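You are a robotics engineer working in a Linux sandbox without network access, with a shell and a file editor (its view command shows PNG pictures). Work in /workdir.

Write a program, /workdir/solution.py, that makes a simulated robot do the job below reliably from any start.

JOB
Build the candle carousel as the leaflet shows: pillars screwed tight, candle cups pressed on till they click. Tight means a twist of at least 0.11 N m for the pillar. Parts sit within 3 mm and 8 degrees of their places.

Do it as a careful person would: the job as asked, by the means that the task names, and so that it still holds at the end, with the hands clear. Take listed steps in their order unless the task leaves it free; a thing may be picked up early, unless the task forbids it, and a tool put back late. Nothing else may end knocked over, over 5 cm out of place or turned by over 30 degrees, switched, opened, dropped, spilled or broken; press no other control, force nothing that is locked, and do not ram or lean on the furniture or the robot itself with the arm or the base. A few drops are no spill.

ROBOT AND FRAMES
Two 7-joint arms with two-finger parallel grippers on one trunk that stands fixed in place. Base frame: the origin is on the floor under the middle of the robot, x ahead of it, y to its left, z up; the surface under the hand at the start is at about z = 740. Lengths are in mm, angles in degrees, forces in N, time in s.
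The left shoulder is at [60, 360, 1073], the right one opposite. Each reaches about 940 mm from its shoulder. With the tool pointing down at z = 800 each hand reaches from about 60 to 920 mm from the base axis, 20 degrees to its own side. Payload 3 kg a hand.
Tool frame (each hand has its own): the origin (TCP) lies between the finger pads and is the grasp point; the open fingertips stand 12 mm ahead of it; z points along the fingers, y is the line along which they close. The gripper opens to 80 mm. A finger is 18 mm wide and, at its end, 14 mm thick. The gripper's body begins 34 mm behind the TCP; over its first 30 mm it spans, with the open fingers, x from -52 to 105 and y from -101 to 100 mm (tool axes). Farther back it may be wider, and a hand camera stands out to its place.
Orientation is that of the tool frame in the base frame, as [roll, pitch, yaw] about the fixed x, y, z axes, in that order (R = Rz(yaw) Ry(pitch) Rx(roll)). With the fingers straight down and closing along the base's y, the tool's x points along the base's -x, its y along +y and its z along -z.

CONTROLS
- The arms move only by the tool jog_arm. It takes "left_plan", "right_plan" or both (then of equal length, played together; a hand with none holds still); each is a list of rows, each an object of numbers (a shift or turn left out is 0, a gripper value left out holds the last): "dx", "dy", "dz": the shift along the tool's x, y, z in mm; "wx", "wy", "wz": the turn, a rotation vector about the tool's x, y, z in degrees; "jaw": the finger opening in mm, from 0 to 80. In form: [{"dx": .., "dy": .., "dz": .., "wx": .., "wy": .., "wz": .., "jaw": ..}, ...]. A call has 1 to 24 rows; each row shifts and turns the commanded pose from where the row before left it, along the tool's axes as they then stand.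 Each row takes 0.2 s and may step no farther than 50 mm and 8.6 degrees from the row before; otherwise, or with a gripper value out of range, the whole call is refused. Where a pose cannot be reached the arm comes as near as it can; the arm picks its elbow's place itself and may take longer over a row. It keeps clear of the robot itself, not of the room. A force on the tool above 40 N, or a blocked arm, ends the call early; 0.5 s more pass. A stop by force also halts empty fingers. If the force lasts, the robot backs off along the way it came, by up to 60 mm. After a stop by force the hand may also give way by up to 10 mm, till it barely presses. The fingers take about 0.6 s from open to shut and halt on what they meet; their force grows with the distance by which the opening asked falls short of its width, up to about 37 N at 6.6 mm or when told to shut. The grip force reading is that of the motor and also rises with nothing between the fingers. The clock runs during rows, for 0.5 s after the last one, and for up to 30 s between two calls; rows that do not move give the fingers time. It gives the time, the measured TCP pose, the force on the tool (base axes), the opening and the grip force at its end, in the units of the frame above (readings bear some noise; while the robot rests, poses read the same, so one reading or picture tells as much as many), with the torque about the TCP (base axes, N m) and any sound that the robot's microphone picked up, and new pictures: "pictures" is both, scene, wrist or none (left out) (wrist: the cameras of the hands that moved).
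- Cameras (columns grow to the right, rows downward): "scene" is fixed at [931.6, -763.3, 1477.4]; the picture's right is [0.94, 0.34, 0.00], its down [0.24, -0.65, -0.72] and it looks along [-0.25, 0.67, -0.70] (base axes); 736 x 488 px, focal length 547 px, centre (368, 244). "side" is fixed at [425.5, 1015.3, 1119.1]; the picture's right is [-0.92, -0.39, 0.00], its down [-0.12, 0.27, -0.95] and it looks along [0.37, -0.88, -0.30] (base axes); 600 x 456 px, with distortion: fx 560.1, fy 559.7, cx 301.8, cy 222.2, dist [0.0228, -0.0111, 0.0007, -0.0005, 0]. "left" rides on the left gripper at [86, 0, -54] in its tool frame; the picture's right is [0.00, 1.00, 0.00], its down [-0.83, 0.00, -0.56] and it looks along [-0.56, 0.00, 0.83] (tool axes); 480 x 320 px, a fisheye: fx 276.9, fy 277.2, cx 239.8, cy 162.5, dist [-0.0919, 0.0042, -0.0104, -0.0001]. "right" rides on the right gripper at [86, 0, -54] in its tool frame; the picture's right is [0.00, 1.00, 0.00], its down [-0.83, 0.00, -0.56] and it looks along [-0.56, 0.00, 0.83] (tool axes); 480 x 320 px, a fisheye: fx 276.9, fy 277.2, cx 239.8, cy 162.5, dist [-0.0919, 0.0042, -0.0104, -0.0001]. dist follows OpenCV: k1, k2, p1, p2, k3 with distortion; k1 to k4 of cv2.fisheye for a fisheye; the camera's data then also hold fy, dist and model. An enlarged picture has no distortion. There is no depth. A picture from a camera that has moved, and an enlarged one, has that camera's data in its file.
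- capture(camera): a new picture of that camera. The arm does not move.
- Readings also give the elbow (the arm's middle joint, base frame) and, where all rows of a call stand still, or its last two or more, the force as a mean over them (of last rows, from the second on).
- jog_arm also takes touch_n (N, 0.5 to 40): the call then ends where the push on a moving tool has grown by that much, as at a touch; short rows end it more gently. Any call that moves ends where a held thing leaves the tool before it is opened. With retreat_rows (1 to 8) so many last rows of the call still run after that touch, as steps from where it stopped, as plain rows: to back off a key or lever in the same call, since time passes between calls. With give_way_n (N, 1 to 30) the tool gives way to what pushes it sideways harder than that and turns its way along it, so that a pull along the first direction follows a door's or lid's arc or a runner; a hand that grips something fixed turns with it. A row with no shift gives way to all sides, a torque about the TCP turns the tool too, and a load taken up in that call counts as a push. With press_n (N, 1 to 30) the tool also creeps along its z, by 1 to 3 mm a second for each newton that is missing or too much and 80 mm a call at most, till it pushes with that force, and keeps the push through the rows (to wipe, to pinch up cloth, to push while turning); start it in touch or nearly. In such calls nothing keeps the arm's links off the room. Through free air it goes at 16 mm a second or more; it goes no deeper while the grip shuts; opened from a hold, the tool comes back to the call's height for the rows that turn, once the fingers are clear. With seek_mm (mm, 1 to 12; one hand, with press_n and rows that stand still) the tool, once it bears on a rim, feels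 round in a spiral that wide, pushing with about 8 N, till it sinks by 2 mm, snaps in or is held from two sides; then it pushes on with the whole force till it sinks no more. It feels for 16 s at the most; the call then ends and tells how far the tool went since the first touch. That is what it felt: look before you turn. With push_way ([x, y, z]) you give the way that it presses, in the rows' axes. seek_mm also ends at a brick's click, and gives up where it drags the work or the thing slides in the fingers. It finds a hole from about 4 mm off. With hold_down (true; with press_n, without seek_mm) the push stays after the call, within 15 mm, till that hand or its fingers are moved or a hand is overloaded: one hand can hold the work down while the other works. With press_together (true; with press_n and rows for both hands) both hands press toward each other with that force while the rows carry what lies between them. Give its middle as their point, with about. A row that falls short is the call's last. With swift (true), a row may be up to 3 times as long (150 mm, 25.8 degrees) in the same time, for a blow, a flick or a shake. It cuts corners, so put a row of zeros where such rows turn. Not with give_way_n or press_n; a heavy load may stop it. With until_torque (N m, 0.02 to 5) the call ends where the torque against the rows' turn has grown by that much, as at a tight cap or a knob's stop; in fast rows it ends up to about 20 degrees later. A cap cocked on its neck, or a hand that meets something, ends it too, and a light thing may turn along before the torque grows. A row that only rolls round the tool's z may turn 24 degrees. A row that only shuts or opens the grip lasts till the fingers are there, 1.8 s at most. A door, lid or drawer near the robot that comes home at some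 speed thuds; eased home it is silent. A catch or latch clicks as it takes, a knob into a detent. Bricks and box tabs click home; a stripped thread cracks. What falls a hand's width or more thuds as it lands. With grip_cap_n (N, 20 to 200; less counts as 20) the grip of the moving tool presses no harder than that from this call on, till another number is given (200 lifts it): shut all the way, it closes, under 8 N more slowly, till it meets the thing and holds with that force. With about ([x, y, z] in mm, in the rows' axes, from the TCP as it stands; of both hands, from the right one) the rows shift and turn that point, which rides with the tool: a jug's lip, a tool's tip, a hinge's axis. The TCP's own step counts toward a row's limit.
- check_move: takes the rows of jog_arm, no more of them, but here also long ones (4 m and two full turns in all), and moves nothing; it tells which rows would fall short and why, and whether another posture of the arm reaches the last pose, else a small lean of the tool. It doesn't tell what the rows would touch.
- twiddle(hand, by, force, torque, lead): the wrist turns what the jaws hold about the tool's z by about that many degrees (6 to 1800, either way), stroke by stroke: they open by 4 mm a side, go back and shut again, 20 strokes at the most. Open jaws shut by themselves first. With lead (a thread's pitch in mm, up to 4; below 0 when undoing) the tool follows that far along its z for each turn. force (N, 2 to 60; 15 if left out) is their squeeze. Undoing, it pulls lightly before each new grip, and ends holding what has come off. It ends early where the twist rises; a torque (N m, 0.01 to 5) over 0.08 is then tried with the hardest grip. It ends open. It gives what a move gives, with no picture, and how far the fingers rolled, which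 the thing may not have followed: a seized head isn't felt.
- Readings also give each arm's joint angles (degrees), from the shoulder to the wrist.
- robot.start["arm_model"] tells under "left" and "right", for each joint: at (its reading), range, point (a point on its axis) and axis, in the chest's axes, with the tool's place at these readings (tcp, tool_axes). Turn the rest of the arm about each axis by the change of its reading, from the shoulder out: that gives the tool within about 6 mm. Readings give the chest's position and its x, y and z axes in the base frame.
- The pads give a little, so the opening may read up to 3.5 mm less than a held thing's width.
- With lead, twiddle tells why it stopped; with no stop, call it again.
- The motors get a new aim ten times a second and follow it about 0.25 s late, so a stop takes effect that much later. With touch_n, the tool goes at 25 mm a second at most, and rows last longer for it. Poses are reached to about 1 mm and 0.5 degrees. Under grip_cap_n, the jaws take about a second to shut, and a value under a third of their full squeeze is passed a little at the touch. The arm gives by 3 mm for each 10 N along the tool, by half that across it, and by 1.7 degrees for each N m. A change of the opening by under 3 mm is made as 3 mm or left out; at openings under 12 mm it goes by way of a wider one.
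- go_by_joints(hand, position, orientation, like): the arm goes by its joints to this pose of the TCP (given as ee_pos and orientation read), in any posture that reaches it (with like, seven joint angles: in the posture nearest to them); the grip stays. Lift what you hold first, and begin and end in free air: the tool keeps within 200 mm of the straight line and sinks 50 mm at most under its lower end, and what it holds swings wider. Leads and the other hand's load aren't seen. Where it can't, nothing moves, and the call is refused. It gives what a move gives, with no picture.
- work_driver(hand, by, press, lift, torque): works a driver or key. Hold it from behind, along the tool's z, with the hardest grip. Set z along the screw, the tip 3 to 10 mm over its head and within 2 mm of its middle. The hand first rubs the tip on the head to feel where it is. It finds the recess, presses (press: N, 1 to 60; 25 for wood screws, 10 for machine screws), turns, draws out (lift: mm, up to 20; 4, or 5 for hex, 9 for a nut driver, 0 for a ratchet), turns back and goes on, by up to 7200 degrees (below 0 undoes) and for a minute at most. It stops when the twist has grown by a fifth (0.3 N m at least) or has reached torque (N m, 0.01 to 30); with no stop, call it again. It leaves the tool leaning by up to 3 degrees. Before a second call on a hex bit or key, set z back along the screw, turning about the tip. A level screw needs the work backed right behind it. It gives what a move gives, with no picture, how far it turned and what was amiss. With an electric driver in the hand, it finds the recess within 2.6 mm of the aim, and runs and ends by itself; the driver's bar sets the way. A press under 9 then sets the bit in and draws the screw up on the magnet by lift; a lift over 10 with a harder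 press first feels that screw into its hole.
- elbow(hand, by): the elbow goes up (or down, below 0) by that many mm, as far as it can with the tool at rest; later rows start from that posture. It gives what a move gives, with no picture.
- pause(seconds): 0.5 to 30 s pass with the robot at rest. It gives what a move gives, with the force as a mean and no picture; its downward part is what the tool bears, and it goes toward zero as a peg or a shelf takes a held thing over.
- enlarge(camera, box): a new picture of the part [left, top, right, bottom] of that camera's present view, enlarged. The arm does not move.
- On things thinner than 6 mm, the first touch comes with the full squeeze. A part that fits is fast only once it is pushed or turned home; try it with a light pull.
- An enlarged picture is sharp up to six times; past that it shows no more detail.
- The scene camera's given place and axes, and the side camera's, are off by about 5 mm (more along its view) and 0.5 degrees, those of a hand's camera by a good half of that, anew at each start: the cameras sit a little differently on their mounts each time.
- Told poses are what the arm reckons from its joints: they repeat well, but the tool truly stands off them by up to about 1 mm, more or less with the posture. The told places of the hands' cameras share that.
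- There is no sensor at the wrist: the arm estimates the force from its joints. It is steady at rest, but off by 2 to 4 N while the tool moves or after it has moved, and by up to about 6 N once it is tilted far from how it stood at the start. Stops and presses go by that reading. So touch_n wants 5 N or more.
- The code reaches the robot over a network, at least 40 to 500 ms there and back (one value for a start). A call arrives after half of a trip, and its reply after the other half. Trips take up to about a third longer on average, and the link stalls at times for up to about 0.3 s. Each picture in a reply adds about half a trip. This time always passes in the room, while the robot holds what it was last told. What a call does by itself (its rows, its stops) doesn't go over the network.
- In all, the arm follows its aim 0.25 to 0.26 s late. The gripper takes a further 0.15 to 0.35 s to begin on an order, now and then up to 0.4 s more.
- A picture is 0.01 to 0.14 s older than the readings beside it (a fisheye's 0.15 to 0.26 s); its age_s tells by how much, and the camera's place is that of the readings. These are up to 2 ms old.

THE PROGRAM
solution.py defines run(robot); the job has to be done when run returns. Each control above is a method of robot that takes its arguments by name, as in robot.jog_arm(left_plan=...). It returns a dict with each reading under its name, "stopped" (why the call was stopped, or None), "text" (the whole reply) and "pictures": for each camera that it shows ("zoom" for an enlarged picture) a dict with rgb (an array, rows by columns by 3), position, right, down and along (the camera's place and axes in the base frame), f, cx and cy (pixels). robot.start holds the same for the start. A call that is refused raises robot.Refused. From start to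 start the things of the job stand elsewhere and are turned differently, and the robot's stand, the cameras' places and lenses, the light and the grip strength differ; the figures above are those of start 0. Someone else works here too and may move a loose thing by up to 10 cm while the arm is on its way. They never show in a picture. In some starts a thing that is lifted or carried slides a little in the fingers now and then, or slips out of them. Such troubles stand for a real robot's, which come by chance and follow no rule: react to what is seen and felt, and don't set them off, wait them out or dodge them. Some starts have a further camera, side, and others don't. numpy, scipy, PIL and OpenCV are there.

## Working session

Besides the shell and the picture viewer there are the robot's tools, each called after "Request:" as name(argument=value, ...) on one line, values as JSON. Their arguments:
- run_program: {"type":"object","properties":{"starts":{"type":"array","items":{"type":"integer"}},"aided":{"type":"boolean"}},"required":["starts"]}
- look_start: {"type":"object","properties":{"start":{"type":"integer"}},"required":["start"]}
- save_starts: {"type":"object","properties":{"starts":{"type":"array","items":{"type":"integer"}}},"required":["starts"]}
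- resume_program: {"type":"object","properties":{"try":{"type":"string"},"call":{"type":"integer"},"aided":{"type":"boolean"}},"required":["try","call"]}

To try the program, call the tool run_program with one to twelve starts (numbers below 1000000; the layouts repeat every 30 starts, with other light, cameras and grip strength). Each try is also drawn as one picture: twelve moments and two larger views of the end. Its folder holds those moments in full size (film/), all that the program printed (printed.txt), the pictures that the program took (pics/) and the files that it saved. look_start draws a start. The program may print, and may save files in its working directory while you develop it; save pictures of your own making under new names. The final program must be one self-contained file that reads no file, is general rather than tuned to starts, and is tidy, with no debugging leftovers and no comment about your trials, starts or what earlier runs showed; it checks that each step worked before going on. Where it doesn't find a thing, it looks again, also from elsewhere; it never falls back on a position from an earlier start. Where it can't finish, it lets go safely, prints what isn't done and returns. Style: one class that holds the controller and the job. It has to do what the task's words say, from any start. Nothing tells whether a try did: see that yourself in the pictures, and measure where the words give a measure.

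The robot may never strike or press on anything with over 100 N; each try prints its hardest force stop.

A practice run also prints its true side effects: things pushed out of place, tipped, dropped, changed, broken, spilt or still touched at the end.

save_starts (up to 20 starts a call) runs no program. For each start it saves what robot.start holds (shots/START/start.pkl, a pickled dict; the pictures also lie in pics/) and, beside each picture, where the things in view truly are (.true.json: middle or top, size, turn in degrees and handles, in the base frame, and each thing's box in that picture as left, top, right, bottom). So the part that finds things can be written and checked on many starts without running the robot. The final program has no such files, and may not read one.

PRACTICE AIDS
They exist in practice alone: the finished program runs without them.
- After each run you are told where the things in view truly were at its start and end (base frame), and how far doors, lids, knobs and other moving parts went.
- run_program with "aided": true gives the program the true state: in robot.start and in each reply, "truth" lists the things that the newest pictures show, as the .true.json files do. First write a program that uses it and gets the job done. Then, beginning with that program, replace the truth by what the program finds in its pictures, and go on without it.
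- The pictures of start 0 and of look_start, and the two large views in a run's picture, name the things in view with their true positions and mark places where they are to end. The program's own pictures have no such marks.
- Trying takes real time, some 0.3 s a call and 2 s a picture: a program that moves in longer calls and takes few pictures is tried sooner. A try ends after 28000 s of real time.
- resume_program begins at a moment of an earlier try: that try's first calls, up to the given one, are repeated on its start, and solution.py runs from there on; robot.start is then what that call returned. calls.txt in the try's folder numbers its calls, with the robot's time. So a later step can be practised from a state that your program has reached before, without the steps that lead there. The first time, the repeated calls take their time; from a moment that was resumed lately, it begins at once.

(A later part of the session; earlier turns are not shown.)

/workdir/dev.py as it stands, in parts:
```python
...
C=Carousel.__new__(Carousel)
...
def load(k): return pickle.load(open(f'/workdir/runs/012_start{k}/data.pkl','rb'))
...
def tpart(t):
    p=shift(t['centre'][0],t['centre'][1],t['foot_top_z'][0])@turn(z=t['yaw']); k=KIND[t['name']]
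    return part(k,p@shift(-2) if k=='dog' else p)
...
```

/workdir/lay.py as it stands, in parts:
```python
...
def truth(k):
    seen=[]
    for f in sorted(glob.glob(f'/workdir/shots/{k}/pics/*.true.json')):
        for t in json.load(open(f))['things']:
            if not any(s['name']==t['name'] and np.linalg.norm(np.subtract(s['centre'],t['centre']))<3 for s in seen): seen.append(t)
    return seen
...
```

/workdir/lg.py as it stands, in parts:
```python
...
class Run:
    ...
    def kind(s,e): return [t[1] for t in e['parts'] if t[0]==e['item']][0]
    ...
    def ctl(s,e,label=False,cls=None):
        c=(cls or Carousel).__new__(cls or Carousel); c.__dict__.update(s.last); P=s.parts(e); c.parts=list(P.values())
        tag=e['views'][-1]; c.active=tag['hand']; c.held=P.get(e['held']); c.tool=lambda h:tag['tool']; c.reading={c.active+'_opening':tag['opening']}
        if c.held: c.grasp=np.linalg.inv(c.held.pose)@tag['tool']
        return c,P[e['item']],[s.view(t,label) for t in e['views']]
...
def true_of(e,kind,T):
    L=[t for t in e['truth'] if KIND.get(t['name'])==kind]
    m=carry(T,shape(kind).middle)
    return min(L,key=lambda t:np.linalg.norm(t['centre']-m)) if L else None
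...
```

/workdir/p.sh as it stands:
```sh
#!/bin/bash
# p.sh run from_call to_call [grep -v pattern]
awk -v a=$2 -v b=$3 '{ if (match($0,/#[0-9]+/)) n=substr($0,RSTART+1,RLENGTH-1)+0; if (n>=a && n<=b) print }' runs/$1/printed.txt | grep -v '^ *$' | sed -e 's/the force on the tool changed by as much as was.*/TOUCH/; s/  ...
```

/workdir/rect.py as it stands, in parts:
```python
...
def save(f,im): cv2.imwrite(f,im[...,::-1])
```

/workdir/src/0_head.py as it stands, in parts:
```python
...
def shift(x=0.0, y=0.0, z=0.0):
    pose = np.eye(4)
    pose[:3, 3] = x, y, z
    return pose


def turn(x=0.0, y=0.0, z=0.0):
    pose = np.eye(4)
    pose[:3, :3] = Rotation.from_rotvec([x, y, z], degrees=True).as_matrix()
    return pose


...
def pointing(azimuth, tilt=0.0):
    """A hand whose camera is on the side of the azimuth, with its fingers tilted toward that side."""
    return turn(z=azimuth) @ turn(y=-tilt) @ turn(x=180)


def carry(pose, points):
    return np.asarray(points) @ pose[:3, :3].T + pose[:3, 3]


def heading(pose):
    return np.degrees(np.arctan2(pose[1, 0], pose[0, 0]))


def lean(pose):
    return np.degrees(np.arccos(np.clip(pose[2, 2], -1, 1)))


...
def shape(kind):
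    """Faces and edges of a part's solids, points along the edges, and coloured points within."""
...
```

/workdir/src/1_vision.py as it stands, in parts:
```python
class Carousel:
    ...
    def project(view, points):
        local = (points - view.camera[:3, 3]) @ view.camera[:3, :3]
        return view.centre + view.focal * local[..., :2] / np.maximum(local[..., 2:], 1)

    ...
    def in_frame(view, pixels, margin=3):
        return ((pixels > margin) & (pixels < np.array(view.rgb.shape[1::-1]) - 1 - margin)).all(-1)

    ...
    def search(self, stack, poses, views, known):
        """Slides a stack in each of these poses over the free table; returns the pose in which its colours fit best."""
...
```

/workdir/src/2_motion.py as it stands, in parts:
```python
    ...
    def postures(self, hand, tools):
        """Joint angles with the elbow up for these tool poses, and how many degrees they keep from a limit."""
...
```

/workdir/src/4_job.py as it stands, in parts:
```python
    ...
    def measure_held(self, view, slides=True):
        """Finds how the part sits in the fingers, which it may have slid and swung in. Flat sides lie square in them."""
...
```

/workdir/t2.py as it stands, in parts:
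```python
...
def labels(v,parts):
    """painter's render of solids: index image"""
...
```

```bash
cd /workdir && cat lay.py | head -20; ls shots | tr '\n' ' '; cat > v3.py <<'E'
import re,glob,numpy as np
out=[]
for f in sorted(glob.glob('runs/02[1-3]_*/printed.txt')):
    seen=[]; far=[]
    for l in open(f):
        if '===== base' in l or 'PICK' in l: break
        m=re.search(r'FOUND (\w+) \((\S+) (\S+)',l)
        if m and m[1] not in('leaflet',):
            x,y=float(m[2]),float(m[3]); d=np.hypot(x-60,abs(y)-360)
            if d>810: far.append('%s(%d,%d)=%d'%(m[1],x,y,d))
            if m[1]=='base': b=(round(x),round(y))
    k=int(f.split('start')[1].split('/')[0]); out.append((k%30,k,b,far))
for o in sorted(out): print(*o)
E
python3 v3.py; python3 -c "
import pickle;s=pickle.load(open('shots/0/start.pkl','rb'));print(s['arm_model']['right'])"
```

```text
import json,glob,numpy as np
def truth(k):
    seen=[]
    for f in sorted(glob.glob(f'/workdir/shots/{k}/pics/*.true.json')):
        for t in json.load(open(f))['things']:
            if not any(s['name']==t['name'] and np.linalg.norm(np.subtract(s['centre'],t['centre']))<3 for s in seen): seen.append(t)
    return seen
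if __name__=='__main__':
    import cv2
    from rect import tile,save
    ims=[]
    for k in range(30):
        im=np.full((190,450,3),255,np.uint8); s=1/3
        P=lambda x,y:(int((660-y)*s),int((1050-x)*s))
        for sy in (360,-360): cv2.circle(im,P(60,sy),int(800*s),(200,200,200),1)
        cv2.line(im,P(530,700),P(530,-700),(0,0,0),1)
        T=truth(k)
        for t in T:
            x,y,_=t['centre'];n=t['name'];a=np.radians(t['yaw']);d=np.array([np.cos(a),np.sin(a)])
            if 'base' in n:
0 1 10 11 12 13 14 15 16 17 18 19 2 20 21 22 23 24 25 26 27 28 29 3 4 5 6 7 8 9 0 120 (672, -17) []
1 121 (788, 2) ['base(788,1)=811', 'cup(921,-231)=871']
2 152 (761, 80) ['cup(925,-257)=871']
3 123 (738, 84) ['cup(860,-191)=818', 'house(910,-233)=859']
4 154 (733, -111) ['cup(894,-410)=835']
5 125 (776, -17) ['cup(869,-185)=828', 'tree(873,-286)=816']
6 156 (774, -111) ['fan(887,304)=829', 'tree(906,-493)=856', 'dog(890,-273)=835']
7 127 (781, 54) ['fan(916,318)=857', 'dog(892,-96)=873']
8 158 (775, 19) ['cup(896,-147)=862', 'dog(889,-252)=836']
9 159 (709, -8) ['fan(896,426)=839', 'tree(886,-288)=829']
10 160 (757, -40) []
11 131 (757, 0) ['tree(935,-190)=891']
12 132 (772, -86) []
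13 163 (779, -10) ['fan(913,382)=853', 'tree(917,-361)=857']
14 164 (736, 99) ['cup(870,-160)=834', 'cup(823,-88)=810']
15 135 (784, 33) ['fan(940,339)=880', 'cup(875,-163)=839']
16 166 (774, 1) []
17 137 (762, 10) []
18 168 (780, -9) ['fan(873,384)=813', 'dog(859,-213)=813']
19 169 (745, 101) ['tree(957,-376)=897', 'house(900,-312)=841', 'dog(886,112)=862']
20 140 (731, -7) ['cup(880,-320)=821', 'tree(913,-109)=889']
21 171 (696, 107) ['cup(870,-2)=885', 'cup(850,-109)=829', 'cup(859,-215)=812']
22 172 (747, 2) ['tree(918,-386)=858', 'dog(889,-163)=851']
23 143 (752, 48) ['dog(879,-129)=851']
24 174 (743, -53) ['fan(950,287)=893']
25 175 (826, 20) ['base(825,19)=837', 'tree(874,-286)=817']
26 146 (719, 140) []
27 177 (743, 0) []
{'at': [4.25, -7.74, 3.18, 130.11, 0.5, 57.64, 7.15], 'range': [[-164.0, 164.0], [-99.0, 99.0], [-164.0, 164.0], [6.0, 174.0], [-164.0, 164.0], [-33.0, 179.0], [-209.0, 119.0]], 'point': [[60.0, -360.0, 0.0], [60.0, -360.0, 0.0], [17.6, -363.2, 313.1], [98.6, -352.5, 324.2], [464.1, -306.0, 188.3], [464.1, -306.0, 188.3], [551.4, -295.1, 81.2]], 'axis': [[0.0, 0.0, 1.0], [-0.0742, 0.9972, 0.0], [-0.1343, -0.01, 0.9909], [-0.1289, 0.9916, -0.0075], [0.838, 0.1049, -0.5355], [-0.1243, 0.9923, -0.0001], [-0.0002, -0.0001, -1.0]], 'slides': [False, False, False, False, False, False, False], 'tcp': [551.4, -295.1, -18.8], 'tool_axes': [[-1.0, 0.0002, 0.0002], [0.0002, 1.0, -0.0001], [-0.0002, -0.0001, -1.0]]}
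```

```bash
cd /workdir && cat > v4.py <<'E'
from lay import truth
import numpy as np
for k in range(30):
    T=truth(k); far=[]
    for t in T:
        x,y,_=t['centre']; d=np.hypot(x-60,abs(y)-360)
        if d>850: far.append('%s(%d,%d)=%d'%(t['name'].split()[-1] if 'figure' not in t['name'] else t['name'].split()[0],x,y,d))
    print(k,far,end='; ')
E
python3 v4.py; cat > v5.py <<'E'
from dev import *
# true max reach by tilt with elbow straightened
for tilt in (20,33,43,50,55):
    r=np.arange(860,915,1.); tools=np.array([shift(60+x,-360,766)@pointing(0,tilt) for x in r])
    j,sp=C.postures('right',tools); ok=sp>-80
    k=np.flatnonzero(sp>6.25); print(tilt,'max',r[ok].max() if ok.any() else None,np.round(j[ok][-1]) if ok.any() else '', 'spare>6',r[k].max() if len(k) else None, [ (int(r[i]),round(sp[i],1)) for i in np.flatnonzero(ok)[-8:]])
E
python3 v5.py
```

```text
0 []; 1 ['cup(922,-233)=871']; 2 []; 3 ['doghouse(912,-233)=861']; 4 []; 5 []; 6 ['fir(906,-495)=856']; 7 ['dog(892,-99)=871', 'wheel(919,315)=860']; 8 []; 9 []; 10 []; 11 ['fir(933,-189)=889']; 12 []; 13 ['fir(914,-361)=854', 'wheel(916,382)=856']; 14 []; 15 ['wheel(941,341)=881']; 16 []; 17 []; 18 []; 19 ['dog(887,112)=863', 'fir(954,-377)=894']; 20 ['fir(912,-110)=887']; 21 ['cup(871,-1)=886']; 22 ['fir(916,-387)=856']; 23 []; 24 ['wheel(951,291)=893']; 25 []; 26 ['candle(881,-90)=864']; 27 []; 28 []; 29 []; 20 max 860.0 [  -0.   87.    0.   27.   -0.   46. -180.] spare>6 None [(860, np.float64(-1.2))]
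33 max 884.0 [  -0.   90.    0.   27.    0.   30. -180.] spare>6 881.0 [(877, np.float64(13.0)), (878, np.float64(11.7)), (879, np.float64(10.2)), (880, np.float64(8.5)), (881, np.float64(6.5)), (882, np.float64(3.7)), (883, np.float64(-1.1)), (884, np.float64(-1.2))]
43 max 893.0 [  -0.   93.    0.   27.    0.   17. -180.] spare>6 890.0 [(886, np.float64(10.8)), (887, np.float64(11.4)), (888, np.float64(10.4)), (889, np.float64(8.7)), (890, np.float64(6.8)), (891, np.float64(4.1)), (892, np.float64(-0.8)), (893, np.float64(-1.2))]
50 max 894.0 [  -0.   95.    0.   27.    0.    8. -180.] spare>6 None [(887, np.float64(1.7)), (888, np.float64(2.3)), (889, np.float64(3.0)), (890, np.float64(3.7)), (891, np.float64(4.6)), (892, np.float64(4.1)), (893, np.float64(-0.8)), (894, np.float64(-1.2))]
55 max 892.0 [  -0.   97.    0.   27.    0.    2. -180.] spare>6 None [(885, np.float64(-4.8)), (886, np.float64(-4.2)), (887, np.float64(-3.5)), (888, np.float64(-2.7)), (889, np.float64(-1.8)), (890, np.float64(-0.5)), (891, np.float64(-1.1)), (892, np.float64(-1.2))]
```

```bash
cd /workdir && W=150 ./p.sh 023_start172 19 41 'glide\|fit [blrfcpt]'; cat > v6.py <<'E'
from lg import *
PAL=np.array([(0,120,0),(255,255,255),(230,200,130),(120,60,20),(255,200,0),(0,255,0),(255,0,0),(0,0,255),(0,0,0)],np.uint8)
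rows=[]
for run in ('023_start159','023_start172'):
    R=Run(run); e=[e for e in R.L if R.kind(e)=='house' and len(e['views'])==4][1]
    c,item,V=R.ctl(e,True); t=[t for e2 in R.L for t in e2['truth'] if t['name']=='doghouse figure'][0]; T=tpart(t); print(t)
    row=[]
    for v in V:
        u=C.project(v,carry(T.pose,[0,0,20])).astype(int)
        if C.in_frame(v,u,25):
            s=np.s_[u[1]-25:u[1]+25,u[0]-25:u[0]+25]
            row+= [cv2.resize(x,(200,200),interpolation=cv2.INTER_NEAREST) for x in ((255*(v.rgb[s]/255)**.7).astype(np.uint8),PAL[v.labels[s]])]
    item.pose=T.pose; print(run,c.seen(item,V))
    rows.append(np.hstack(row+[np.zeros((200,200,3),np.uint8)]*(8-len(row))))
Image.fromarray(np.vstack(rows)).save('/tmp/a.png')
E
python3 v6.py
```

```text
#19 t29 FOUND fan (854.2 376.2 740.0 | 7.1 l0.0) seen 0.80 err -0.8 0.2 0.0 yaw 0.1
#19 t29 FOUND rack (798.4 -281.4 740.0 | -90.1 l0.0) seen 0.68 
#19 t29 FOUND beam (608.8 503.7 740.0 | 77.7 l0.0) seen 0.77 err 2.8 -0.3 0.0 yaw 0.7
#19 t29 FOUND cup (722.4 -194.2 740.0 | -0.1 l0.0) seen 0.87 err -0.6 -2.2 0.0
#19 t29 FOUND cup (648.3 -166.2 740.0 | 0.1 l0.0) seen 0.79 
#19 t29 FOUND cup (690.0 -508.8 740.0 | 0.1 l0.0) seen 0.82 err -1.0 0.2 0.0
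#19 t29 FOUND cup (565.6 31.1 740.0 | -0.2 l0.0) seen 0.73 err 1.6 -0.9 0.0
#19 t29 FOUND tree (918.4 -386.1 740.0 | -0.0 l0.0) seen 0.54 err 2.4 0.9 0.0
#19 t29 fit house W q0.00 (-1000.0 0.0 0.0 | 0.0 l0.0) d [0. 0. 0.] 
#19 t29 fit house W q0.09 (619.4 -414.0 740.0 | 121.6 l0.0) d [-4.6 -3. 0. ] err -5.6 -5.0 -0.5 yaw -56.4
#19 t29 !!!!! the house is not to be seen
#19 t29 ===== mishap cpu 22
Looking again, because the house is not to be seen.
#19 t29 ===== work cpu 22
#31 t81 fit house W q0.00 (-1000.0 0.0 0.0 | 0.0 l0.0) d [0. 0. 0.] 
#31 t81 fit house W q0.19 (614.8 -417.7 740.0 | 61.5 l0.0) d [-6.2 -6.7 0. ] err -10.2 -8.7 -0.5 yaw 63.5
#31 t81 fit house W q0.17 (612.8 -395.3 751.2 | -60.2 l87.0) d [-0.5 0.1 0. ] err -1.5 -4.9 -9.7 yaw -58.2
#31 t81 fit house W q0.17 (621.1 -395.7 751.3 | 13.5 l91.0) d [2.7 0.5 0. ] err 1.1 -7.6 -11.0 yaw 15.5
#31 t81 fit house W q0.12 (619.1 -398.8 751.2 | 103.1 l87.0) d [ 0.7 -5.5 0. ] err -1.0 -10.7 -9.7 yaw -74.9
#31 t81 fit house W q0.11 (614.8 -391.2 751.3 | -149.5 l91.0) d [4.6 4.2 0. ] err 0.7 -0.7 -11.0 yaw 32.5
#31 t81 FOUND house (612.8 -395.3 751.2 | -60.2 l87.0) seen 0.29 err -1.5 -4.9 -9.7 yaw -58.2
#31 t81 fit dog W q0.00 (-1000.0 0.0 0.0 | 0.0 l0.0) d [0. 0. 0.] 
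#31 t81 fit dog W q0.16 (887.7 -169.5 740.0 | 178.0 l0.0) d [-0.3 -1.5 0. ] err 0.7 -2.4 0.5 yaw -65.0
#31 t81 fit dog W q0.09 (878.7 -164.3 751.1 | -16.2 l84.0) d [ 7.5 -2.4 0. ] err 16.4 -3.9 -11.5 yaw 100.8
#31 t81 fit dog W q0.09 (882.4 -157.0 751.6 | 25.3 l94.0) d [ 1.8 -5.3 0. ] err 9.2 -10.3 -13.1 yaw 142.3
#31 t81 fit dog W q0.12 (886.3 -161.5 755.0 | -54.6 l106.0) d [ 3.9 -4.5 0. ] err 14.7 -13.4 -12.6 yaw 62.4
#31 t81 fit dog W q0.12 (881.2 -159.4 751.6 | -140.3 l94.0) d [ 5.4 -3.4 0. ] err 9.7 -11.7 -13.1 yaw -23.3
#32 t81 fit dog Z q0.39 (889.0 -163.8 740.0 | -115.6 l0.0) d [1.2 5.7 0. ] err 3.1 1.4 0.5 yaw 1.4
#32 t81 fit dog Z q0.39 (889.0 -163.8 740.0 | -115.9 l0.0) d [-0. -0. 0.] err 3.1 1.4 0.5 yaw 1.1
#32 t81 FOUND dog (889.0 -163.8 740.0 | -115.9 l0.0) seen 0.49 err 3.1 1.4 0.5 yaw 1.1
#32 t81 PICK house right score 0.0 az 120 tilt 38 (612.8 -395.3 751.2 | -60.2 l87.0)
#39 t126 fit house W q0.07 (621.0 -396.4 751.2 | -66.0 l87.0) d [ 8.2 -1.1 0. ] err 4.8 -7.1 -9.7 yaw -64.0
#39 t126 !!!!! the house is not where it was
#39 t126 ===== mishap cpu 48
Looking again, because the house is not where it was.
#41 t129 ===== work cpu 48
{'name': 'doghouse figure', 'centre': [634.0, -290.0, 762.0], 'size': [26.0, 22.0, 44.0], 'yaw': -11.0, 'tilt': 0, 'foot_top_z': [740.0, 784.0]}
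023_start159 0.4083116935961174
{'name': 'doghouse figure', 'centre': [625.0, -409.0, 762.0], 'size': [26.0, 22.0, 44.0], 'yaw': -2.0, 'tilt': 0, 'foot_top_z': [740.0, 784.0]}
023_start172 0.36121213178097944
```

View /tmp/a.png

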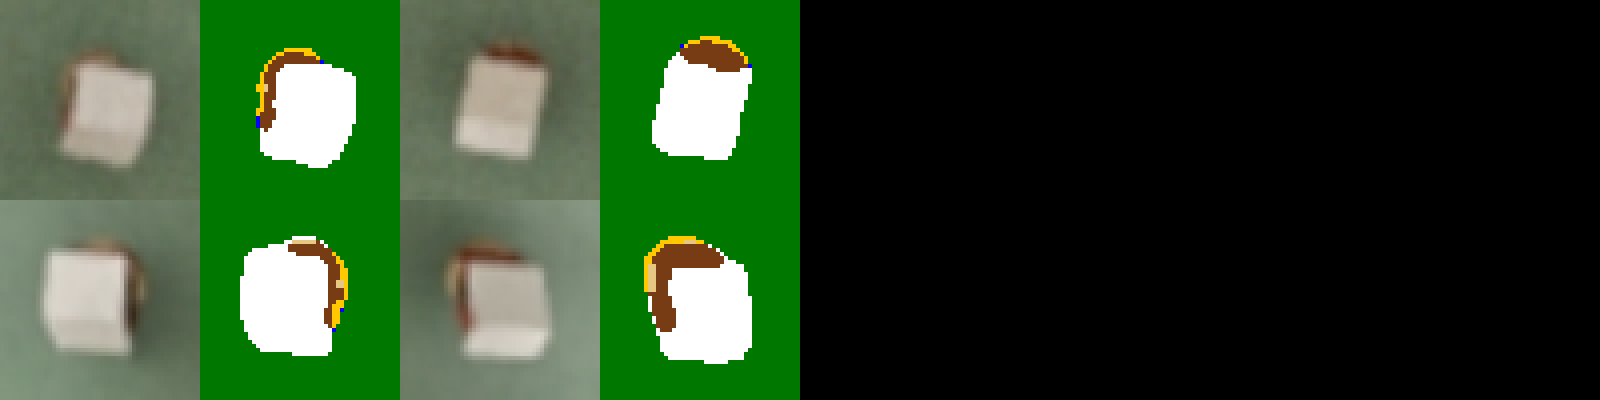

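```bash
cd /workdir && W=150 ./p.sh 023_start159 478 556 'glide\|fit beam\|fit [lrfct]' | cut -c1-135 | head -70; W=150 ./p.sh 023_start168 422 446 'glide\|fit base W'
```

```text
#478 t1172 fit base W q0.48 (667.0 -40.9 740.0 | 6.9 l0.0) d [-0.1 -0.3 0. ] err 2.0 -0.9 0.5 yaw -0.1
#478 t1172 ===== beam cpu 196
#478 t1172 PICK beam left score 18.7 az 108 tilt 0 (627.6 371.4 740.0 | 108.3 l0.0)
#487 t1197 HELD beam (625.0 372.4 769.7 | 108.1 l0.0) d [-1.1 -0.4 0. ] err -1.0 0.4 -0.3 yaw 1.1
#487 t1197 opening 21.1 26.7 joints [14.6, 33.5, -11.5, 119.9, 14.2, 27.7, -79.8]
#491 t1207 fit base W q0.42 (666.7 -39.9 740.0 | 6.9 l0.0) d [-0.3 1. 0. ] err 1.7 0.1 0.5 yaw -0.1
#492 t1207 HELD beam (668.0 -41.6 969.4 | -172.9 l0.1) d [ 0.7 -0.5 -0. ] err 0.1 -0.6 0.4 yaw 1.1
#494 t1213 HELD beam (667.8 5.6 955.7 | -172.9 l1.5) d [ 6.3 1. -0.7] err 6.0 0.7 -0.3 yaw 1.1
#494 t1213 fit base W F q0.60 (665.5 -40.1 740.0 | 6.9 l0.0) d [-1.2 -0.2 0. ] err 0.5 -0.1 0.5 yaw -0.1
#495 t1213 fit platter Z F q0.35 (665.5 -40.0 764.0 | -170.0 l0.7) d [-0. 0.1 0. ] err -0.5 0.3 -0.0 yaw 1.0
 #497 left {'touch_n': 6} [694.1, -36.0, 947.7] F [0.6, -0.3, 0.9] Mz 0.23 w 21.1 row 5: TOUCH
#499 t1223 fit base W q0.40 (666.5 -40.0 740.0 | 6.9 l0.0) d [1. 0.1 0. ] err 1.5 -0.0 0.5 yaw -0.1
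#500 t1223 HELD beam (663.4 -39.8 956.0 | -172.8 l0.3) d [-0.3 -0.1 -0. ] err 5.4 0.2 -1.0 yaw 0.2
#502 t1229 HELD beam (661.3 5.6 955.6 | -172.9 l0.3) d [ 0.6 0.1 -0. ] err 6.3 0.5 -1.4 yaw 0.1
#502 t1229 fit base W F q0.47 (665.6 -40.3 740.0 | 6.8 l0.0) d [-0.9 -0.3 0. ] err 0.6 -0.3 0.5 yaw -0.2
#503 t1229 fit platter Z F q0.45 (665.5 -40.4 764.0 | -170.1 l0.8) d [-0.1 -0.1 0. ] err -0.6 -0.0 -0.0 yaw 0.9
 #505 left {'touch_n': 6} [693.3, -35.9, 946.9] F [0.3, -1.5, 0.4] Mz 0.03 w 21.1 row 5: TOUCH
#507 t1238 fit base W q0.42 (666.4 -40.1 740.0 | 6.8 l0.0) d [0.9 0.2 0. ] err 1.4 -0.1 0.5 yaw -0.2
#508 t1238 HELD beam (657.2 -39.9 957.9 | -173.4 l0.3) d [-6.6 -1.2 1.5] err 0.2 -1.0 -0.1 yaw 0.6
#510 t1245 HELD beam (660.8 5.9 956.9 | -173.3 l0.1) d [0.3 0.4 0. ] err -0.2 -0.1 -0.1 yaw 0.7
#510 t1245 fit base W F q0.61 (665.7 -40.1 740.0 | 6.8 l0.0) d [-0.7 -0. 0. ] err 0.7 -0.1 0.5 yaw -0.2
#511 t1245 fit platter Z F q0.34 (665.7 -40.1 764.0 | -170.1 l0.7) d [-0. 0. 0.] err -0.3 0.2 -0.0 yaw 0.9
 #513 left {'touch_n': 6} [697.3, -35.2, 946.0] F [0.0, -1.3, 0.3] Mz 0.19 w 21.1 row 5: TOUCH
#515 t1254 fit base W q0.42 (666.5 -39.9 740.0 | 6.8 l0.0) d [0.8 0.2 0. ] err 1.5 0.1 0.5 yaw -0.2
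#516 t1254 HELD beam (665.5 -39.1 956.8 | -173.3 l2.3) d [3.7 0.5 0.7] err 3.7 -0.0 -0.2 yaw 0.7
#518 t1260 HELD beam (660.9 4.4 956.2 | -172.9 l0.3) d [-0.2 -0.1 -0. ] err 3.9 -0.6 0.2 yaw 0.1
#518 t1260 fit base W F q0.60 (665.5 -40.1 740.0 | 6.8 l0.0) d [-1. -0.3 0. ] err 0.5 -0.1 0.5 yaw -0.2
#519 t1260 fit platter Z F q0.42 (665.4 -40.3 764.0 | -170.1 l0.8) d [-0.1 -0.1 0. ] err -0.7 0.0 -0.0 yaw 0.9
 #521 left {'touch_n': 6} [696.8, -35.4, 946.7] F [1.6, -1.9, 0.2] Mz 0.21 w 21.1 row 5: TOUCH
#523 t1270 fit base W q0.39 (666.6 -39.8 740.0 | 6.8 l0.0) d [1.1 0.3 0. ] err 1.6 0.2 0.5 yaw -0.2
#524 t1270 HELD beam (665.3 -39.6 956.0 | -172.9 l0.2) d [-0.2 0.3 -0. ] err 3.3 0.4 -0.0 yaw 0.1
#526 t1276 HELD beam (662.0 5.1 956.1 | -173.4 l0.2) d [ 0.4 -0.1 0. ] err 4.0 0.1 0.1 yaw 0.6
#526 t1276 fit base W F q0.60 (665.8 -39.9 740.0 | 6.8 l0.0) d [-0.8 -0.1 0. ] err 0.8 0.1 0.5 yaw -0.2
#527 t1276 fit platter Z F q0.44 (665.6 -40.1 764.0 | -170.1 l0.8) d [-0.2 -0.2 0. ] err -0.6 0.2 -0.0 yaw 0.9
 #529 left {'touch_n': 6} [694.9, -36.9, 947.1] F [1.5, -0.9, 2.0] Mz 0.13 w 21.1 row 5: TOUCH
#531 t1286 fit base W q0.41 (666.6 -40.0 740.0 | 6.8 l0.0) d [ 0.8 -0.1 0. ] err 1.6 0.0 0.5 yaw -0.2
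#532 t1286 HELD beam (663.2 -40.8 956.2 | -173.4 l0.4) d [-0.2 -0. 0. ] err 4.2 0.2 -0.8 yaw 0.6
#534 t1292 HELD beam (661.0 5.3 956.6 | -173.4 l0.3) d [-0.1 0.2 -0. ] err 4.0 0.2 -0.4 yaw 0.6
#534 t1292 fit base W F q0.58 (665.8 -39.9 740.0 | 6.9 l0.0) d [-0.9 0. 0. ] err 0.8 0.1 0.5 yaw -0.1
#535 t1292 fit platter Z F q0.44 (665.6 -40.1 764.0 | -170.0 l0.7) d [-0.1 -0.1 0. ] err -0.4 0.3 -0.0 yaw 1.0
 #537 left {'touch_n': 6} [694.6, -34.3, 946.9] F [1.8, -1.8, 0.2] Mz 0.19 w 21.1 row 5: TOUCH
#539 t1301 fit base W q0.40 (666.6 -39.9 740.0 | 6.9 l0.0) d [0.8 0. 0. ] err 1.6 0.1 0.5 yaw -0.1
#540 t1301 HELD beam (662.9 -38.5 955.6 | -173.4 l0.3) d [-0.3 -0.1 0. ] err 2.9 -0.5 -0.4 yaw 0.6
#542 t1308 HELD beam (662.0 4.7 956.0 | -173.0 l0.2) d [0.4 0.1 0. ] err 4.0 -0.3 -1.0 yaw 0.0
#542 t1308 fit base W F q0.58 (665.7 -40.0 740.0 | 6.9 l0.0) d [-0.9 -0.1 0. ] err 0.7 0.0 0.5 yaw -0.1
#543 t1308 fit platter Z F q0.46 (665.5 -40.1 764.0 | -170.0 l0.7) d [-0.1 -0.1 0. ] err -0.5 0.2 -0.0 yaw 1.0
 #545 left {'touch_n': 6} [693.0, -36.6, 947.4] F [1.0, -1.9, 0.0] Mz 0.17 w 21.1 row 5: TOUCH
#546 t1317 !!!!! the beam does not go into its place
#546 t1317 ===== mishap cpu 231
Looking again, because the beam does not go into its place.
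#547 t1317 HELD beam (661.1 -40.3 955.2 | -173.0 l0.2) d [-0.3 -0.3 0. ] err 3.1 -0.3 -0.8 yaw 0.0
#549 t1324 HELD beam (680.3 299.4 761.5 | 135.0 l4.2) d [-2.4 2.2 -2. ] err -1.0 -0.2 -0.5 yaw 0.0
 #551 left {'touch_n': 6} [710.5, 271.8, 753.2] F [0.2, -1.7, 0.1] Mz 0.27 w 21.1 row 9: TOUCH
#551 t1331 touch 0.0 off [-3.7 2.4] [0.5 0. ] az 135
#551 t1331 release beam (684.5 297.0 740.0 | 135.0 l0.0)
#553 t1335 ===== work cpu 235
#422 t996 ===== candle cpu 153
#422 t996 PICK candle right score 16.2 az 142 tilt -10 (766.6 -176.6 748.0 | -83.3 l0.0)
#426 t1008 fit candle W q0.60 (768.5 -177.2 748.0 | -83.3 l0.0) d [ 1.8 -0.6 0. ] err -0.5 -1.2 3.0
#430 t1016 fit candle held Z q0.28 (768.7 -178.2 778.3 | -83.3 l0.0) d [-0.1 -0.8 -0. ] err 0.7 -2.2 3.3
#430 t1016 fit candle held Z q0.45 (775.6 -184.5 779.6 | -83.6 l7.9) d [ 7. -6.3 1.3] err 3.2 -4.9 4.2
#430 t1016 fit candle held Z q0.45 (775.7 -184.5 779.6 | -83.6 l8.0) d [ 0.1 -0.1 0. ] err 3.3 -5.0 4.2
#430 t1016 HELD candle (775.7 -184.5 779.6 | -83.6 l8.0) d [ 7. -7.2 1.3] err 3.3 -5.0 4.2
#430 t1016 opening 12.2 42.3 joints [27.9, 47.5, -14.9, 86.9, 4.3, 40.8, 53.6]
#434 t1027 fit candle held Z q0.44 (730.2 -2.1 826.1 | 170.2 l0.1) d [ 1.1 -0. 0. ] err -3.9 -2.2 4.1
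#434 t1027 fit candle held Z q0.49 (731.6 -1.2 826.0 | 170.2 l1.9) d [ 1.5 0.9 -0. ] err -3.4 -2.0 4.0
#434 t1027 fit candle held Z q0.49 (731.9 -1.0 826.1 | 170.2 l2.1) d [0.3 0.2 0. ] err -3.3 -1.9 4.0
#434 t1027 HELD candle (730.2 -2.1 826.1 | 170.2 l0.1) d [ 1.1 -0. 0. ] err -3.9 -2.2 4.1
#436 t1032 fit candle held Z q0.54 (730.9 -2.0 812.6 | 170.2 l0.2) d [2.1 1.4 0. ] err -2.1 -1.1 3.6
#436 t1032 HELD candle (730.9 -2.0 812.6 | 170.2 l0.2) d [2.1 1.4 0. ] err -2.1 -1.1 3.6
#436 t1032 fit cup Z F q0.41 (727.8 -3.7 760.0 | 5.2 l0.0) d [-0.6 -0.5 -0. ] err -2.2 -1.7 -0.0
 #438 right {'touch_n': 6} [726.7, -4.5, 842.5] F [-0.3, -0.5, 0.3] Mz 0.08 w 12.2 row 6: TOUCH
#438 t1036 touch 15.8 off [-0.4 0. ] [-0.4 0.1] az 35
 #439 right {'press_n': 6} [727.0, -4.6, 842.5] F [-2.5, -0.7, 5.4] Mz 0.09 w 12.2
#439 t1038 PROUD candle 6 [15.8 -0. 0.1]
#443 t1042 fit candle held Z q0.42 (724.6 -6.3 812.0 | 170.2 l0.2) d [-3.4 -1.7 0. ] err -5.4 -3.5 3.0
#443 t1042 fit candle held Z q0.52 (726.4 -5.1 811.9 | 170.2 l2.8) d [ 1.8 1.2 -0. ] err -5.2 -3.4 2.9
#443 t1042 fit candle held Z q0.52 (726.4 -5.1 811.9 | 170.2 l2.8) d [0.1 0. 0. ] err -5.2 -3.4 2.9
#443 t1042 HELD candle (724.6 -6.3 812.0 | 170.2 l0.2) d [-3.4 -1.7 0. ] err -5.4 -3.5 3.0
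#445 t1046 fit candle held Z q0.54 (732.3 -1.9 812.0 | 170.2 l0.2) d [3.5 1.6 0. ] err -1.7 -1.0 3.0
#445 t1046 HELD candle (732.3 -1.9 812.0 | 170.2 l0.2) d [3.5 1.6 0. ] err -1.7 -1.0 3.0
#445 t1046 fit cup Z F q0.41 (727.9 -3.6 760.0 | 5.2 l0.0) d [-0.4 -0.6 -0. ] err -2.1 -1.6 -0.0
```

```bash
cd /workdir && cat > ov.py <<'E'
import sys,glob,cv2,numpy as np
# ov.py run call_kind ... -> /tmp/a.png
ims=[]
run=sys.argv[1]
for a in sys.argv[2:]:
    if a.startswith('0') and 'start' in a: run=a; continue
    n,k=a.split('_'); im=cv2.imread(f'/workdir/runs/{run}/ov_{int(n):04d}_{k}.jpg')
    s=min(420/im.shape[0],520/im.shape[1]); im=cv2.resize(im,None,fx=s,fy=s,interpolation=cv2.INTER_AREA if s<1 else cv2.INTER_CUBIC)
    c=np.zeros((420,im.shape[1]+4,3),np.uint8); c[:im.shape[0],:im.shape[1]]=im; cv2.putText(c,a,(4,16),0,.5,(255,255,255),1); ims.append(c)
rows=[[]]
for im in ims:
    if sum(i.shape[1] for i in rows[-1])+im.shape[1]>1700: rows.append([])
    rows[-1].append(im)
W=max(sum(i.shape[1] for i in r) for r in rows)
cv2.imwrite('/tmp/a.png',np.vstack([np.pad(np.hstack(r),((0,0),(0,W-sum(i.shape[1] for i in r)),(0,0))) for r in rows]))
E
python3 ov.py 023_start159 492_beam 494_beam 508_beam 023_start168 430_candle 434_candle 436_candle 445_candle
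```

```text
(no output)
```

View /tmp/a.png

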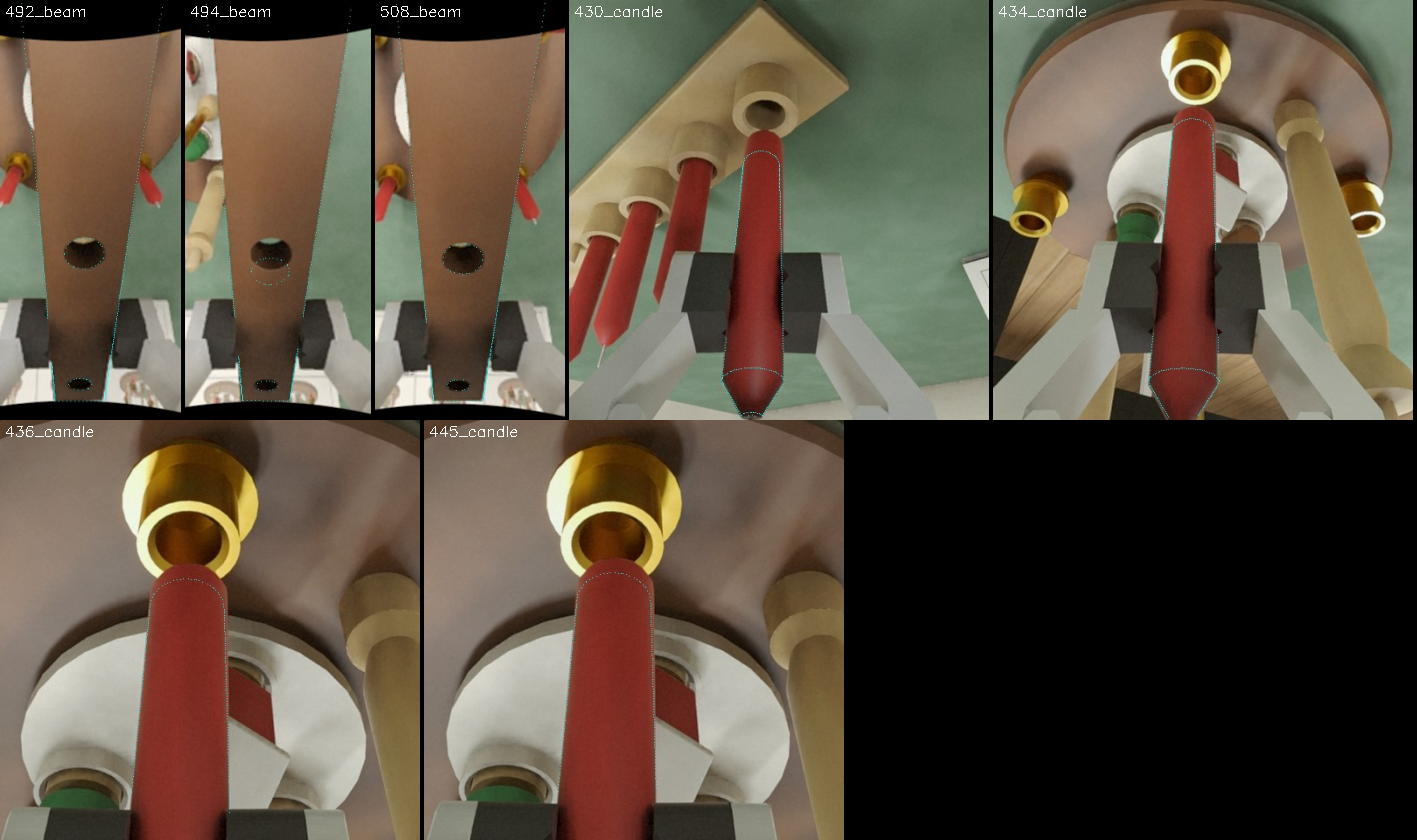

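```bash
cd /workdir && nproc && free -g | head -2 && cat > b1.py <<'E'
# benchmark measure_held on logged views
from lg import *
from multiprocessing import Pool
RUNS=sorted(os.path.basename(d) for d in glob.glob('runs/02[1-3]_*'))
def cases(R,kinds):
    seen=set(); L=R.L
    for i,e in enumerate(L):
        call=e['views'][-1]['call']
        if e['held']==e['item'] and R.kind(e) in kinds and call not in seen and e['frame'] is not None and e['spread'][0]==3 and e['spread'][1]==2:
            seen.add(call); yield e,(i+1<len(L) and L[i+1]['views'][-1]['call']==call and L[i+1]['spread'][0]==7)
def one(run):
    R=Run(run); out=[]
    for e,slides in cases(R,KINDS_):
        c,item,V=R.ctl(e); t=true_of(e,item.kind,item.pose)
        if t is None: continue
        try: c.measure_held(V[0],slides)
        except RuntimeError: continue
        m=carry(item.pose,(2*(item.kind=='dog'),0,t['size'][2]/2)); d=m-t['centre']
        if np.linalg.norm(d)>25: continue
        F=turn(z=heading(e['views'][-1]['tool']))[:3,:3]
        out.append((run[-3:],e['views'][-1]['call'],item.kind,slides,*(d@F),lean(item.pose),t['tilt']))
    return out
if __name__=='__main__':
    KINDS_=sys.argv[2].split(',')
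    with Pool(int(os.environ.get('NP',4))) as p: res=sum(p.map(one,RUNS,1),[])
    pickle.dump(res,open(sys.argv[1],'wb'))
    for k in KINDS_:
        r=[x for x in res if x[2]==k]; a=np.array([x[4:] for x in r]); 
        if not len(r): continue
        e=np.c_[a[:,:3],a[:,3]-a[:,4]]
        print(k,len(r),'med',np.median(e,0).round(1),'sd',e.std(0).round(2),'true tilt>2:',(a[:,4]>2).sum())
        bad=[x for x,y in zip(r,e) if abs(y[:3]-np.median(e,0)[:3]).max()>3.2 or abs(y[3])>2.5]
        print('   bad',len(bad),' '.join('%s#%d(%.0f %.0f %.0f l%.0f/%d)'%(x[0],x[1],*x[4:]) for x in bad[:25]))
E
export OMP_NUM_THREADS=1 OPENBLAS_NUM_THREADS=1; time python3 b1.py /tmp/h0.pkl candle,beam,pillar,cup,tree,house,dog,fan,platter
```

```text
2
               total        used        free      shared  buff/cache   available
Mem:               3           0           3           0           0           3
candle 199 med [-1.7  0.1 -0.   0. ] sd [1.92 0.93 1.63 2.27] true tilt>2: 30
   bad 43 125#619(-0 -0 2 l3/0) 125#623(-2 -0 -13 l0/0) 125#641(-2 -0 2 l0/3) 125#643(1 2 -12 l0/3) 125#661(0 -0 -2 l6/3) 125#663(-1 1 -11 l0/3) 125#678(-6 -0 0 l0/1) 125#681(-3 -0 1 l0/7) 152#477(-3 1 0 l5/1) 152#479(-3 -0 0 l0/5) 156#489(-4 0 -1 l6/1) 156#493(-6 1 -1 l0/6) 156#495(-6 2 -1 l0/6) 156#503(-7 2 -0 l0/6) 158#443(-5 1 0 l0/0) 158#446(-5 2 -0 l0/0) 159#426(-4 1 -2 l0/3) 159#428(-4 0 -1 l0/3) 160#377(-2 1 1 l4/0) 160#379(-2 1 1 l0/4) 163#375(-2 1 -1 l3/0) 168#430(-6 2 1 l8/1) 168#434(-4 0 1 l0/8) 168#436(-2 0 1 l0/8) 168#443(-6 0 -0 l0/8)
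beam 66 med [ 0.2  0.2 -0.   0.1] sd [1.87 0.56 0.44 0.37] true tilt>2: 2
   bad 10 159#494(-6 0 -0 l2/0) 159#500(-5 0 -1 l0/1) 159#502(-6 0 -1 l0/1) 159#516(-4 0 -0 l2/2) 159#518(-4 1 0 l0/1) 159#524(-3 0 -0 l0/1) 159#526(-4 0 0 l0/1) 159#532(-4 0 -1 l0/1) 159#534(-4 0 -0 l0/0) 159#542(-4 1 -1 l0/0)
pillar 202 med [-0.5  0.4 -0.   0.1] sd [1.35 1.21 4.35 0.44] true tilt>2: 2
   bad 30 120#48(1 0 -13 l0/0) 120#85(1 -1 -13 l0/0) 121#69(-4 -0 -13 l0/0) 121#106(-2 -2 -12 l0/0) 123#52(-4 -3 -13 l0/0) 123#88(-0 -1 -12 l0/0) 125#52(2 1 -13 l0/0) 125#89(1 1 -12 l0/0) 127#140(0 4 -14 l0/0) 127#177(-0 -0 -12 l0/0) 131#67(-1 0 -13 l0/0) 131#104(1 1 -13 l0/1) 132#48(-3 -2 -13 l0/0) 132#106(-4 -2 -12 l0/1) 135#68(-3 -3 -13 l0/1) 135#104(-2 -1 -12 l0/0) 137#51(-1 4 -14 l0/0) 137#88(-2 1 -12 l0/0) 140#91(-1 3 -13 l0/0) 140#129(-0 1 -13 l0/0) 143#50(2 2 -13 l0/0) 143#87(1 1 -13 l0/0) 146#52(-2 1 -13 l0/0) 146#84(4 -3 -0 l0/1) 146#92(1 1 1 l0/3)
cup 226 med [-0.6  0.2 -0.2  0. ] sd [1.87 1.11 2.95 2.33] true tilt>2: 42
   bad 53 121#448(-2 3 -13 l0/0) 121#571(-3 2 -14 l0/0) 125#370(3 1 -12 l0/0) 125#394(1 2 -16 l0/0) 125#414(1 3 -24 l0/0) 125#423(-7 0 -5 l14/20) 125#425(-3 1 -5 l0/20) 125#434(-4 1 -5 l2/7) 125#436(-2 -0 -6 l0/7) 125#445(-6 0 -7 l1/7) 125#447(-4 -0 -7 l0/7) 125#458(-2 -2 -7 l0/7) 125#467(-6 0 -7 l1/7) 125#469(5 2 -5 l0/7) 125#478(-5 1 -5 l2/7) 125#480(-3 -1 -6 l0/7) 125#489(-5 0 -5 l2/7) 125#520(0 0 -13 l0/0) 154#323(-3 -1 -3 l1/6) 154#325(-2 -1 -3 l0/6) 154#337(-2 -2 -3 l0/6) 154#349(-3 -1 -4 l0/5) 154#359(-4 -1 -4 l0/5) 154#361(-3 -1 -4 l0/5) 154#402(2 -1 1 l3/0)
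tree 265 med [-2.1  0.   0.4  0. ] sd [1.9  1.08 1.77 1.36] true tilt>2: 45
   bad 44 120#183(2 -1 1 l0/1) 121#200(-6 -1 -13 l0/0) 123#233(-1 -1 1 l0/3) 125#185(3 -1 2 l0/0) 125#192(-1 0 -0 l0/3) 125#194(6 -1 2 l0/3) 125#200(-3 0 -0 l0/3) 125#202(-2 0 3 l0/3) 125#212(4 -2 3 l0/2) 125#219(-2 0 -0 l0/3) 125#221(0 -0 2 l0/3) 127#252(-3 2 -13 l0/1) 127#308(-3 4 -1 l0/0) 127#354(-0 1 -1 l0/7) 127#390(-2 1 -1 l0/7) 127#426(-2 1 -1 l0/3) 127#428(-5 5 -1 l0/3) 127#472(-2 1 0 l0/3) 127#474(-4 3 0 l0/3) 127#483(-2 1 -0 l1/5) 127#485(-10 1 -1 l0/5) 131#196(2 -1 4 l0/7) 132#217(-6 -0 -0 l17/19) 132#251(-4 -0 0 l0/3) 132#253(-4 1 1 l0/3)
house 118 med [-0.7  0.2  0.   0. ] sd [1.37 1.07 2.76 2.08] true tilt>2: 14
   bad 27 120#239(0 -1 0 l3/0) 120#282(-0 1 0 l3/0) 120#340(-1 -1 0 l0/4) 120#346(-1 -1 -0 l0/3) 120#350(1 -1 0 l0/3) 121#246(2 1 1 l4/1) 121#262(-2 1 1 l3/0) 121#265(-2 -0 1 l3/0) 121#267(-5 1 -13 l0/0) 125#277(3 0 -14 l0/0) 125#287(4 2 0 l0/0) 131#263(0 -2 -1 l10/0) 131#266(-0 0 -0 l0/10) 131#269(-2 1 -13 l0/10) 137#226(-1 2 -2 l4/0) 137#229(-1 1 -2 l4/0) 137#231(-2 2 -13 l0/0) 143#201(-1 1 -1 l0/3) 143#232(-1 2 -12 l0/0) 154#202(3 2 2 l4/0) 156#210(-2 2 1 l0/3) 164#235(-3 -1 2 l0/3) 166#228(1 0 -0 l3/0) 166#230(2 0 -1 l0/3) 175#299(1 0 -0 l4/7)
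dog 112 med [-1.9  0.1 -0.6 -1.8] sd [1.92 1.14 2.32 1.49] true tilt>2: 42
   bad 49 121#302(-2 -2 -0 l0/5) 121#305(-3 -0 -1 l0/5) 121#315(-4 -0 -0 l1/5) 121#317(2 -0 2 l0/5) 121#325(-5 0 -0 l0/4) 121#327(-3 1 2 l0/4) 121#335(-6 1 -1 l0/4) 121#337(-6 3 2 l0/4) 121#345(-6 0 -1 l0/4) 121#347(-2 1 -0 l0/4) 121#355(-6 0 -1 l0/4) 121#357(-1 3 1 l0/4) 121#365(-9 1 -2 l0/4) 121#367(-8 -0 -3 l0/4) 121#375(-6 0 -1 l0/4) 121#377(-7 1 -1 l0/4) 125#333(-3 0 -13 l0/2) 125#348(-2 0 -1 l0/3) 125#350(1 2 1 l0/3) 137#277(-1 2 -13 l0/1) 143#273(-5 1 -11 l5/4) 143#290(-0 -0 -0 l0/3) 143#293(-2 1 -0 l0/3) 152#281(-2 -2 -1 l0/3) 152#285(-2 -3 -1 l0/3)
fan 47 med [ 0.7 -0.2 -0.   0.1] sd [0.81 0.57 0.36 0.24] true tilt>2: 0
   bad 0 
platter 154 med [ 0.2  0.1 -0.   0. ] sd [2.53 0.94 7.54 1.34] true tilt>2: 0
   bad 30 120#124(-3 0 -14 l0/0) 120#140(-7 1 -23 l4/0) 120#208(-7 -1 -22 l4/0) 121#166(-5 1 -13 l0/0) 121#183(-6 -1 -23 l5/0) 121#232(-6 -0 -22 l4/0) 121#290(-5 -1 -22 l5/0) 123#127(-1 -0 -13 l0/0) 123#141(-7 0 -23 l5/0) 125#128(0 1 -13 l0/0) 125#145(-6 0 -23 l4/0) 125#313(-5 -0 -20 l3/0) 125#702(-6 0 -23 l5/0) 127#216(1 4 -14 l0/0) 131#163(-2 0 -13 l0/0) 131#177(-7 -1 -21 l4/0) 131#293(-8 -1 -21 l4/0) 132#143(-2 3 -13 l0/0) 132#157(-8 1 -21 l4/0) 135#144(-4 -0 -13 l0/0) 135#162(-7 -1 -21 l4/0) 137#127(2 2 -14 l0/1) 137#146(-7 0 -18 l2/0) 137#256(-7 1 -23 l5/0) 140#168(-1 4 -14 l0/0)
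real	8m1.354s
user	14m58.005s
sys	0m13.753s
```

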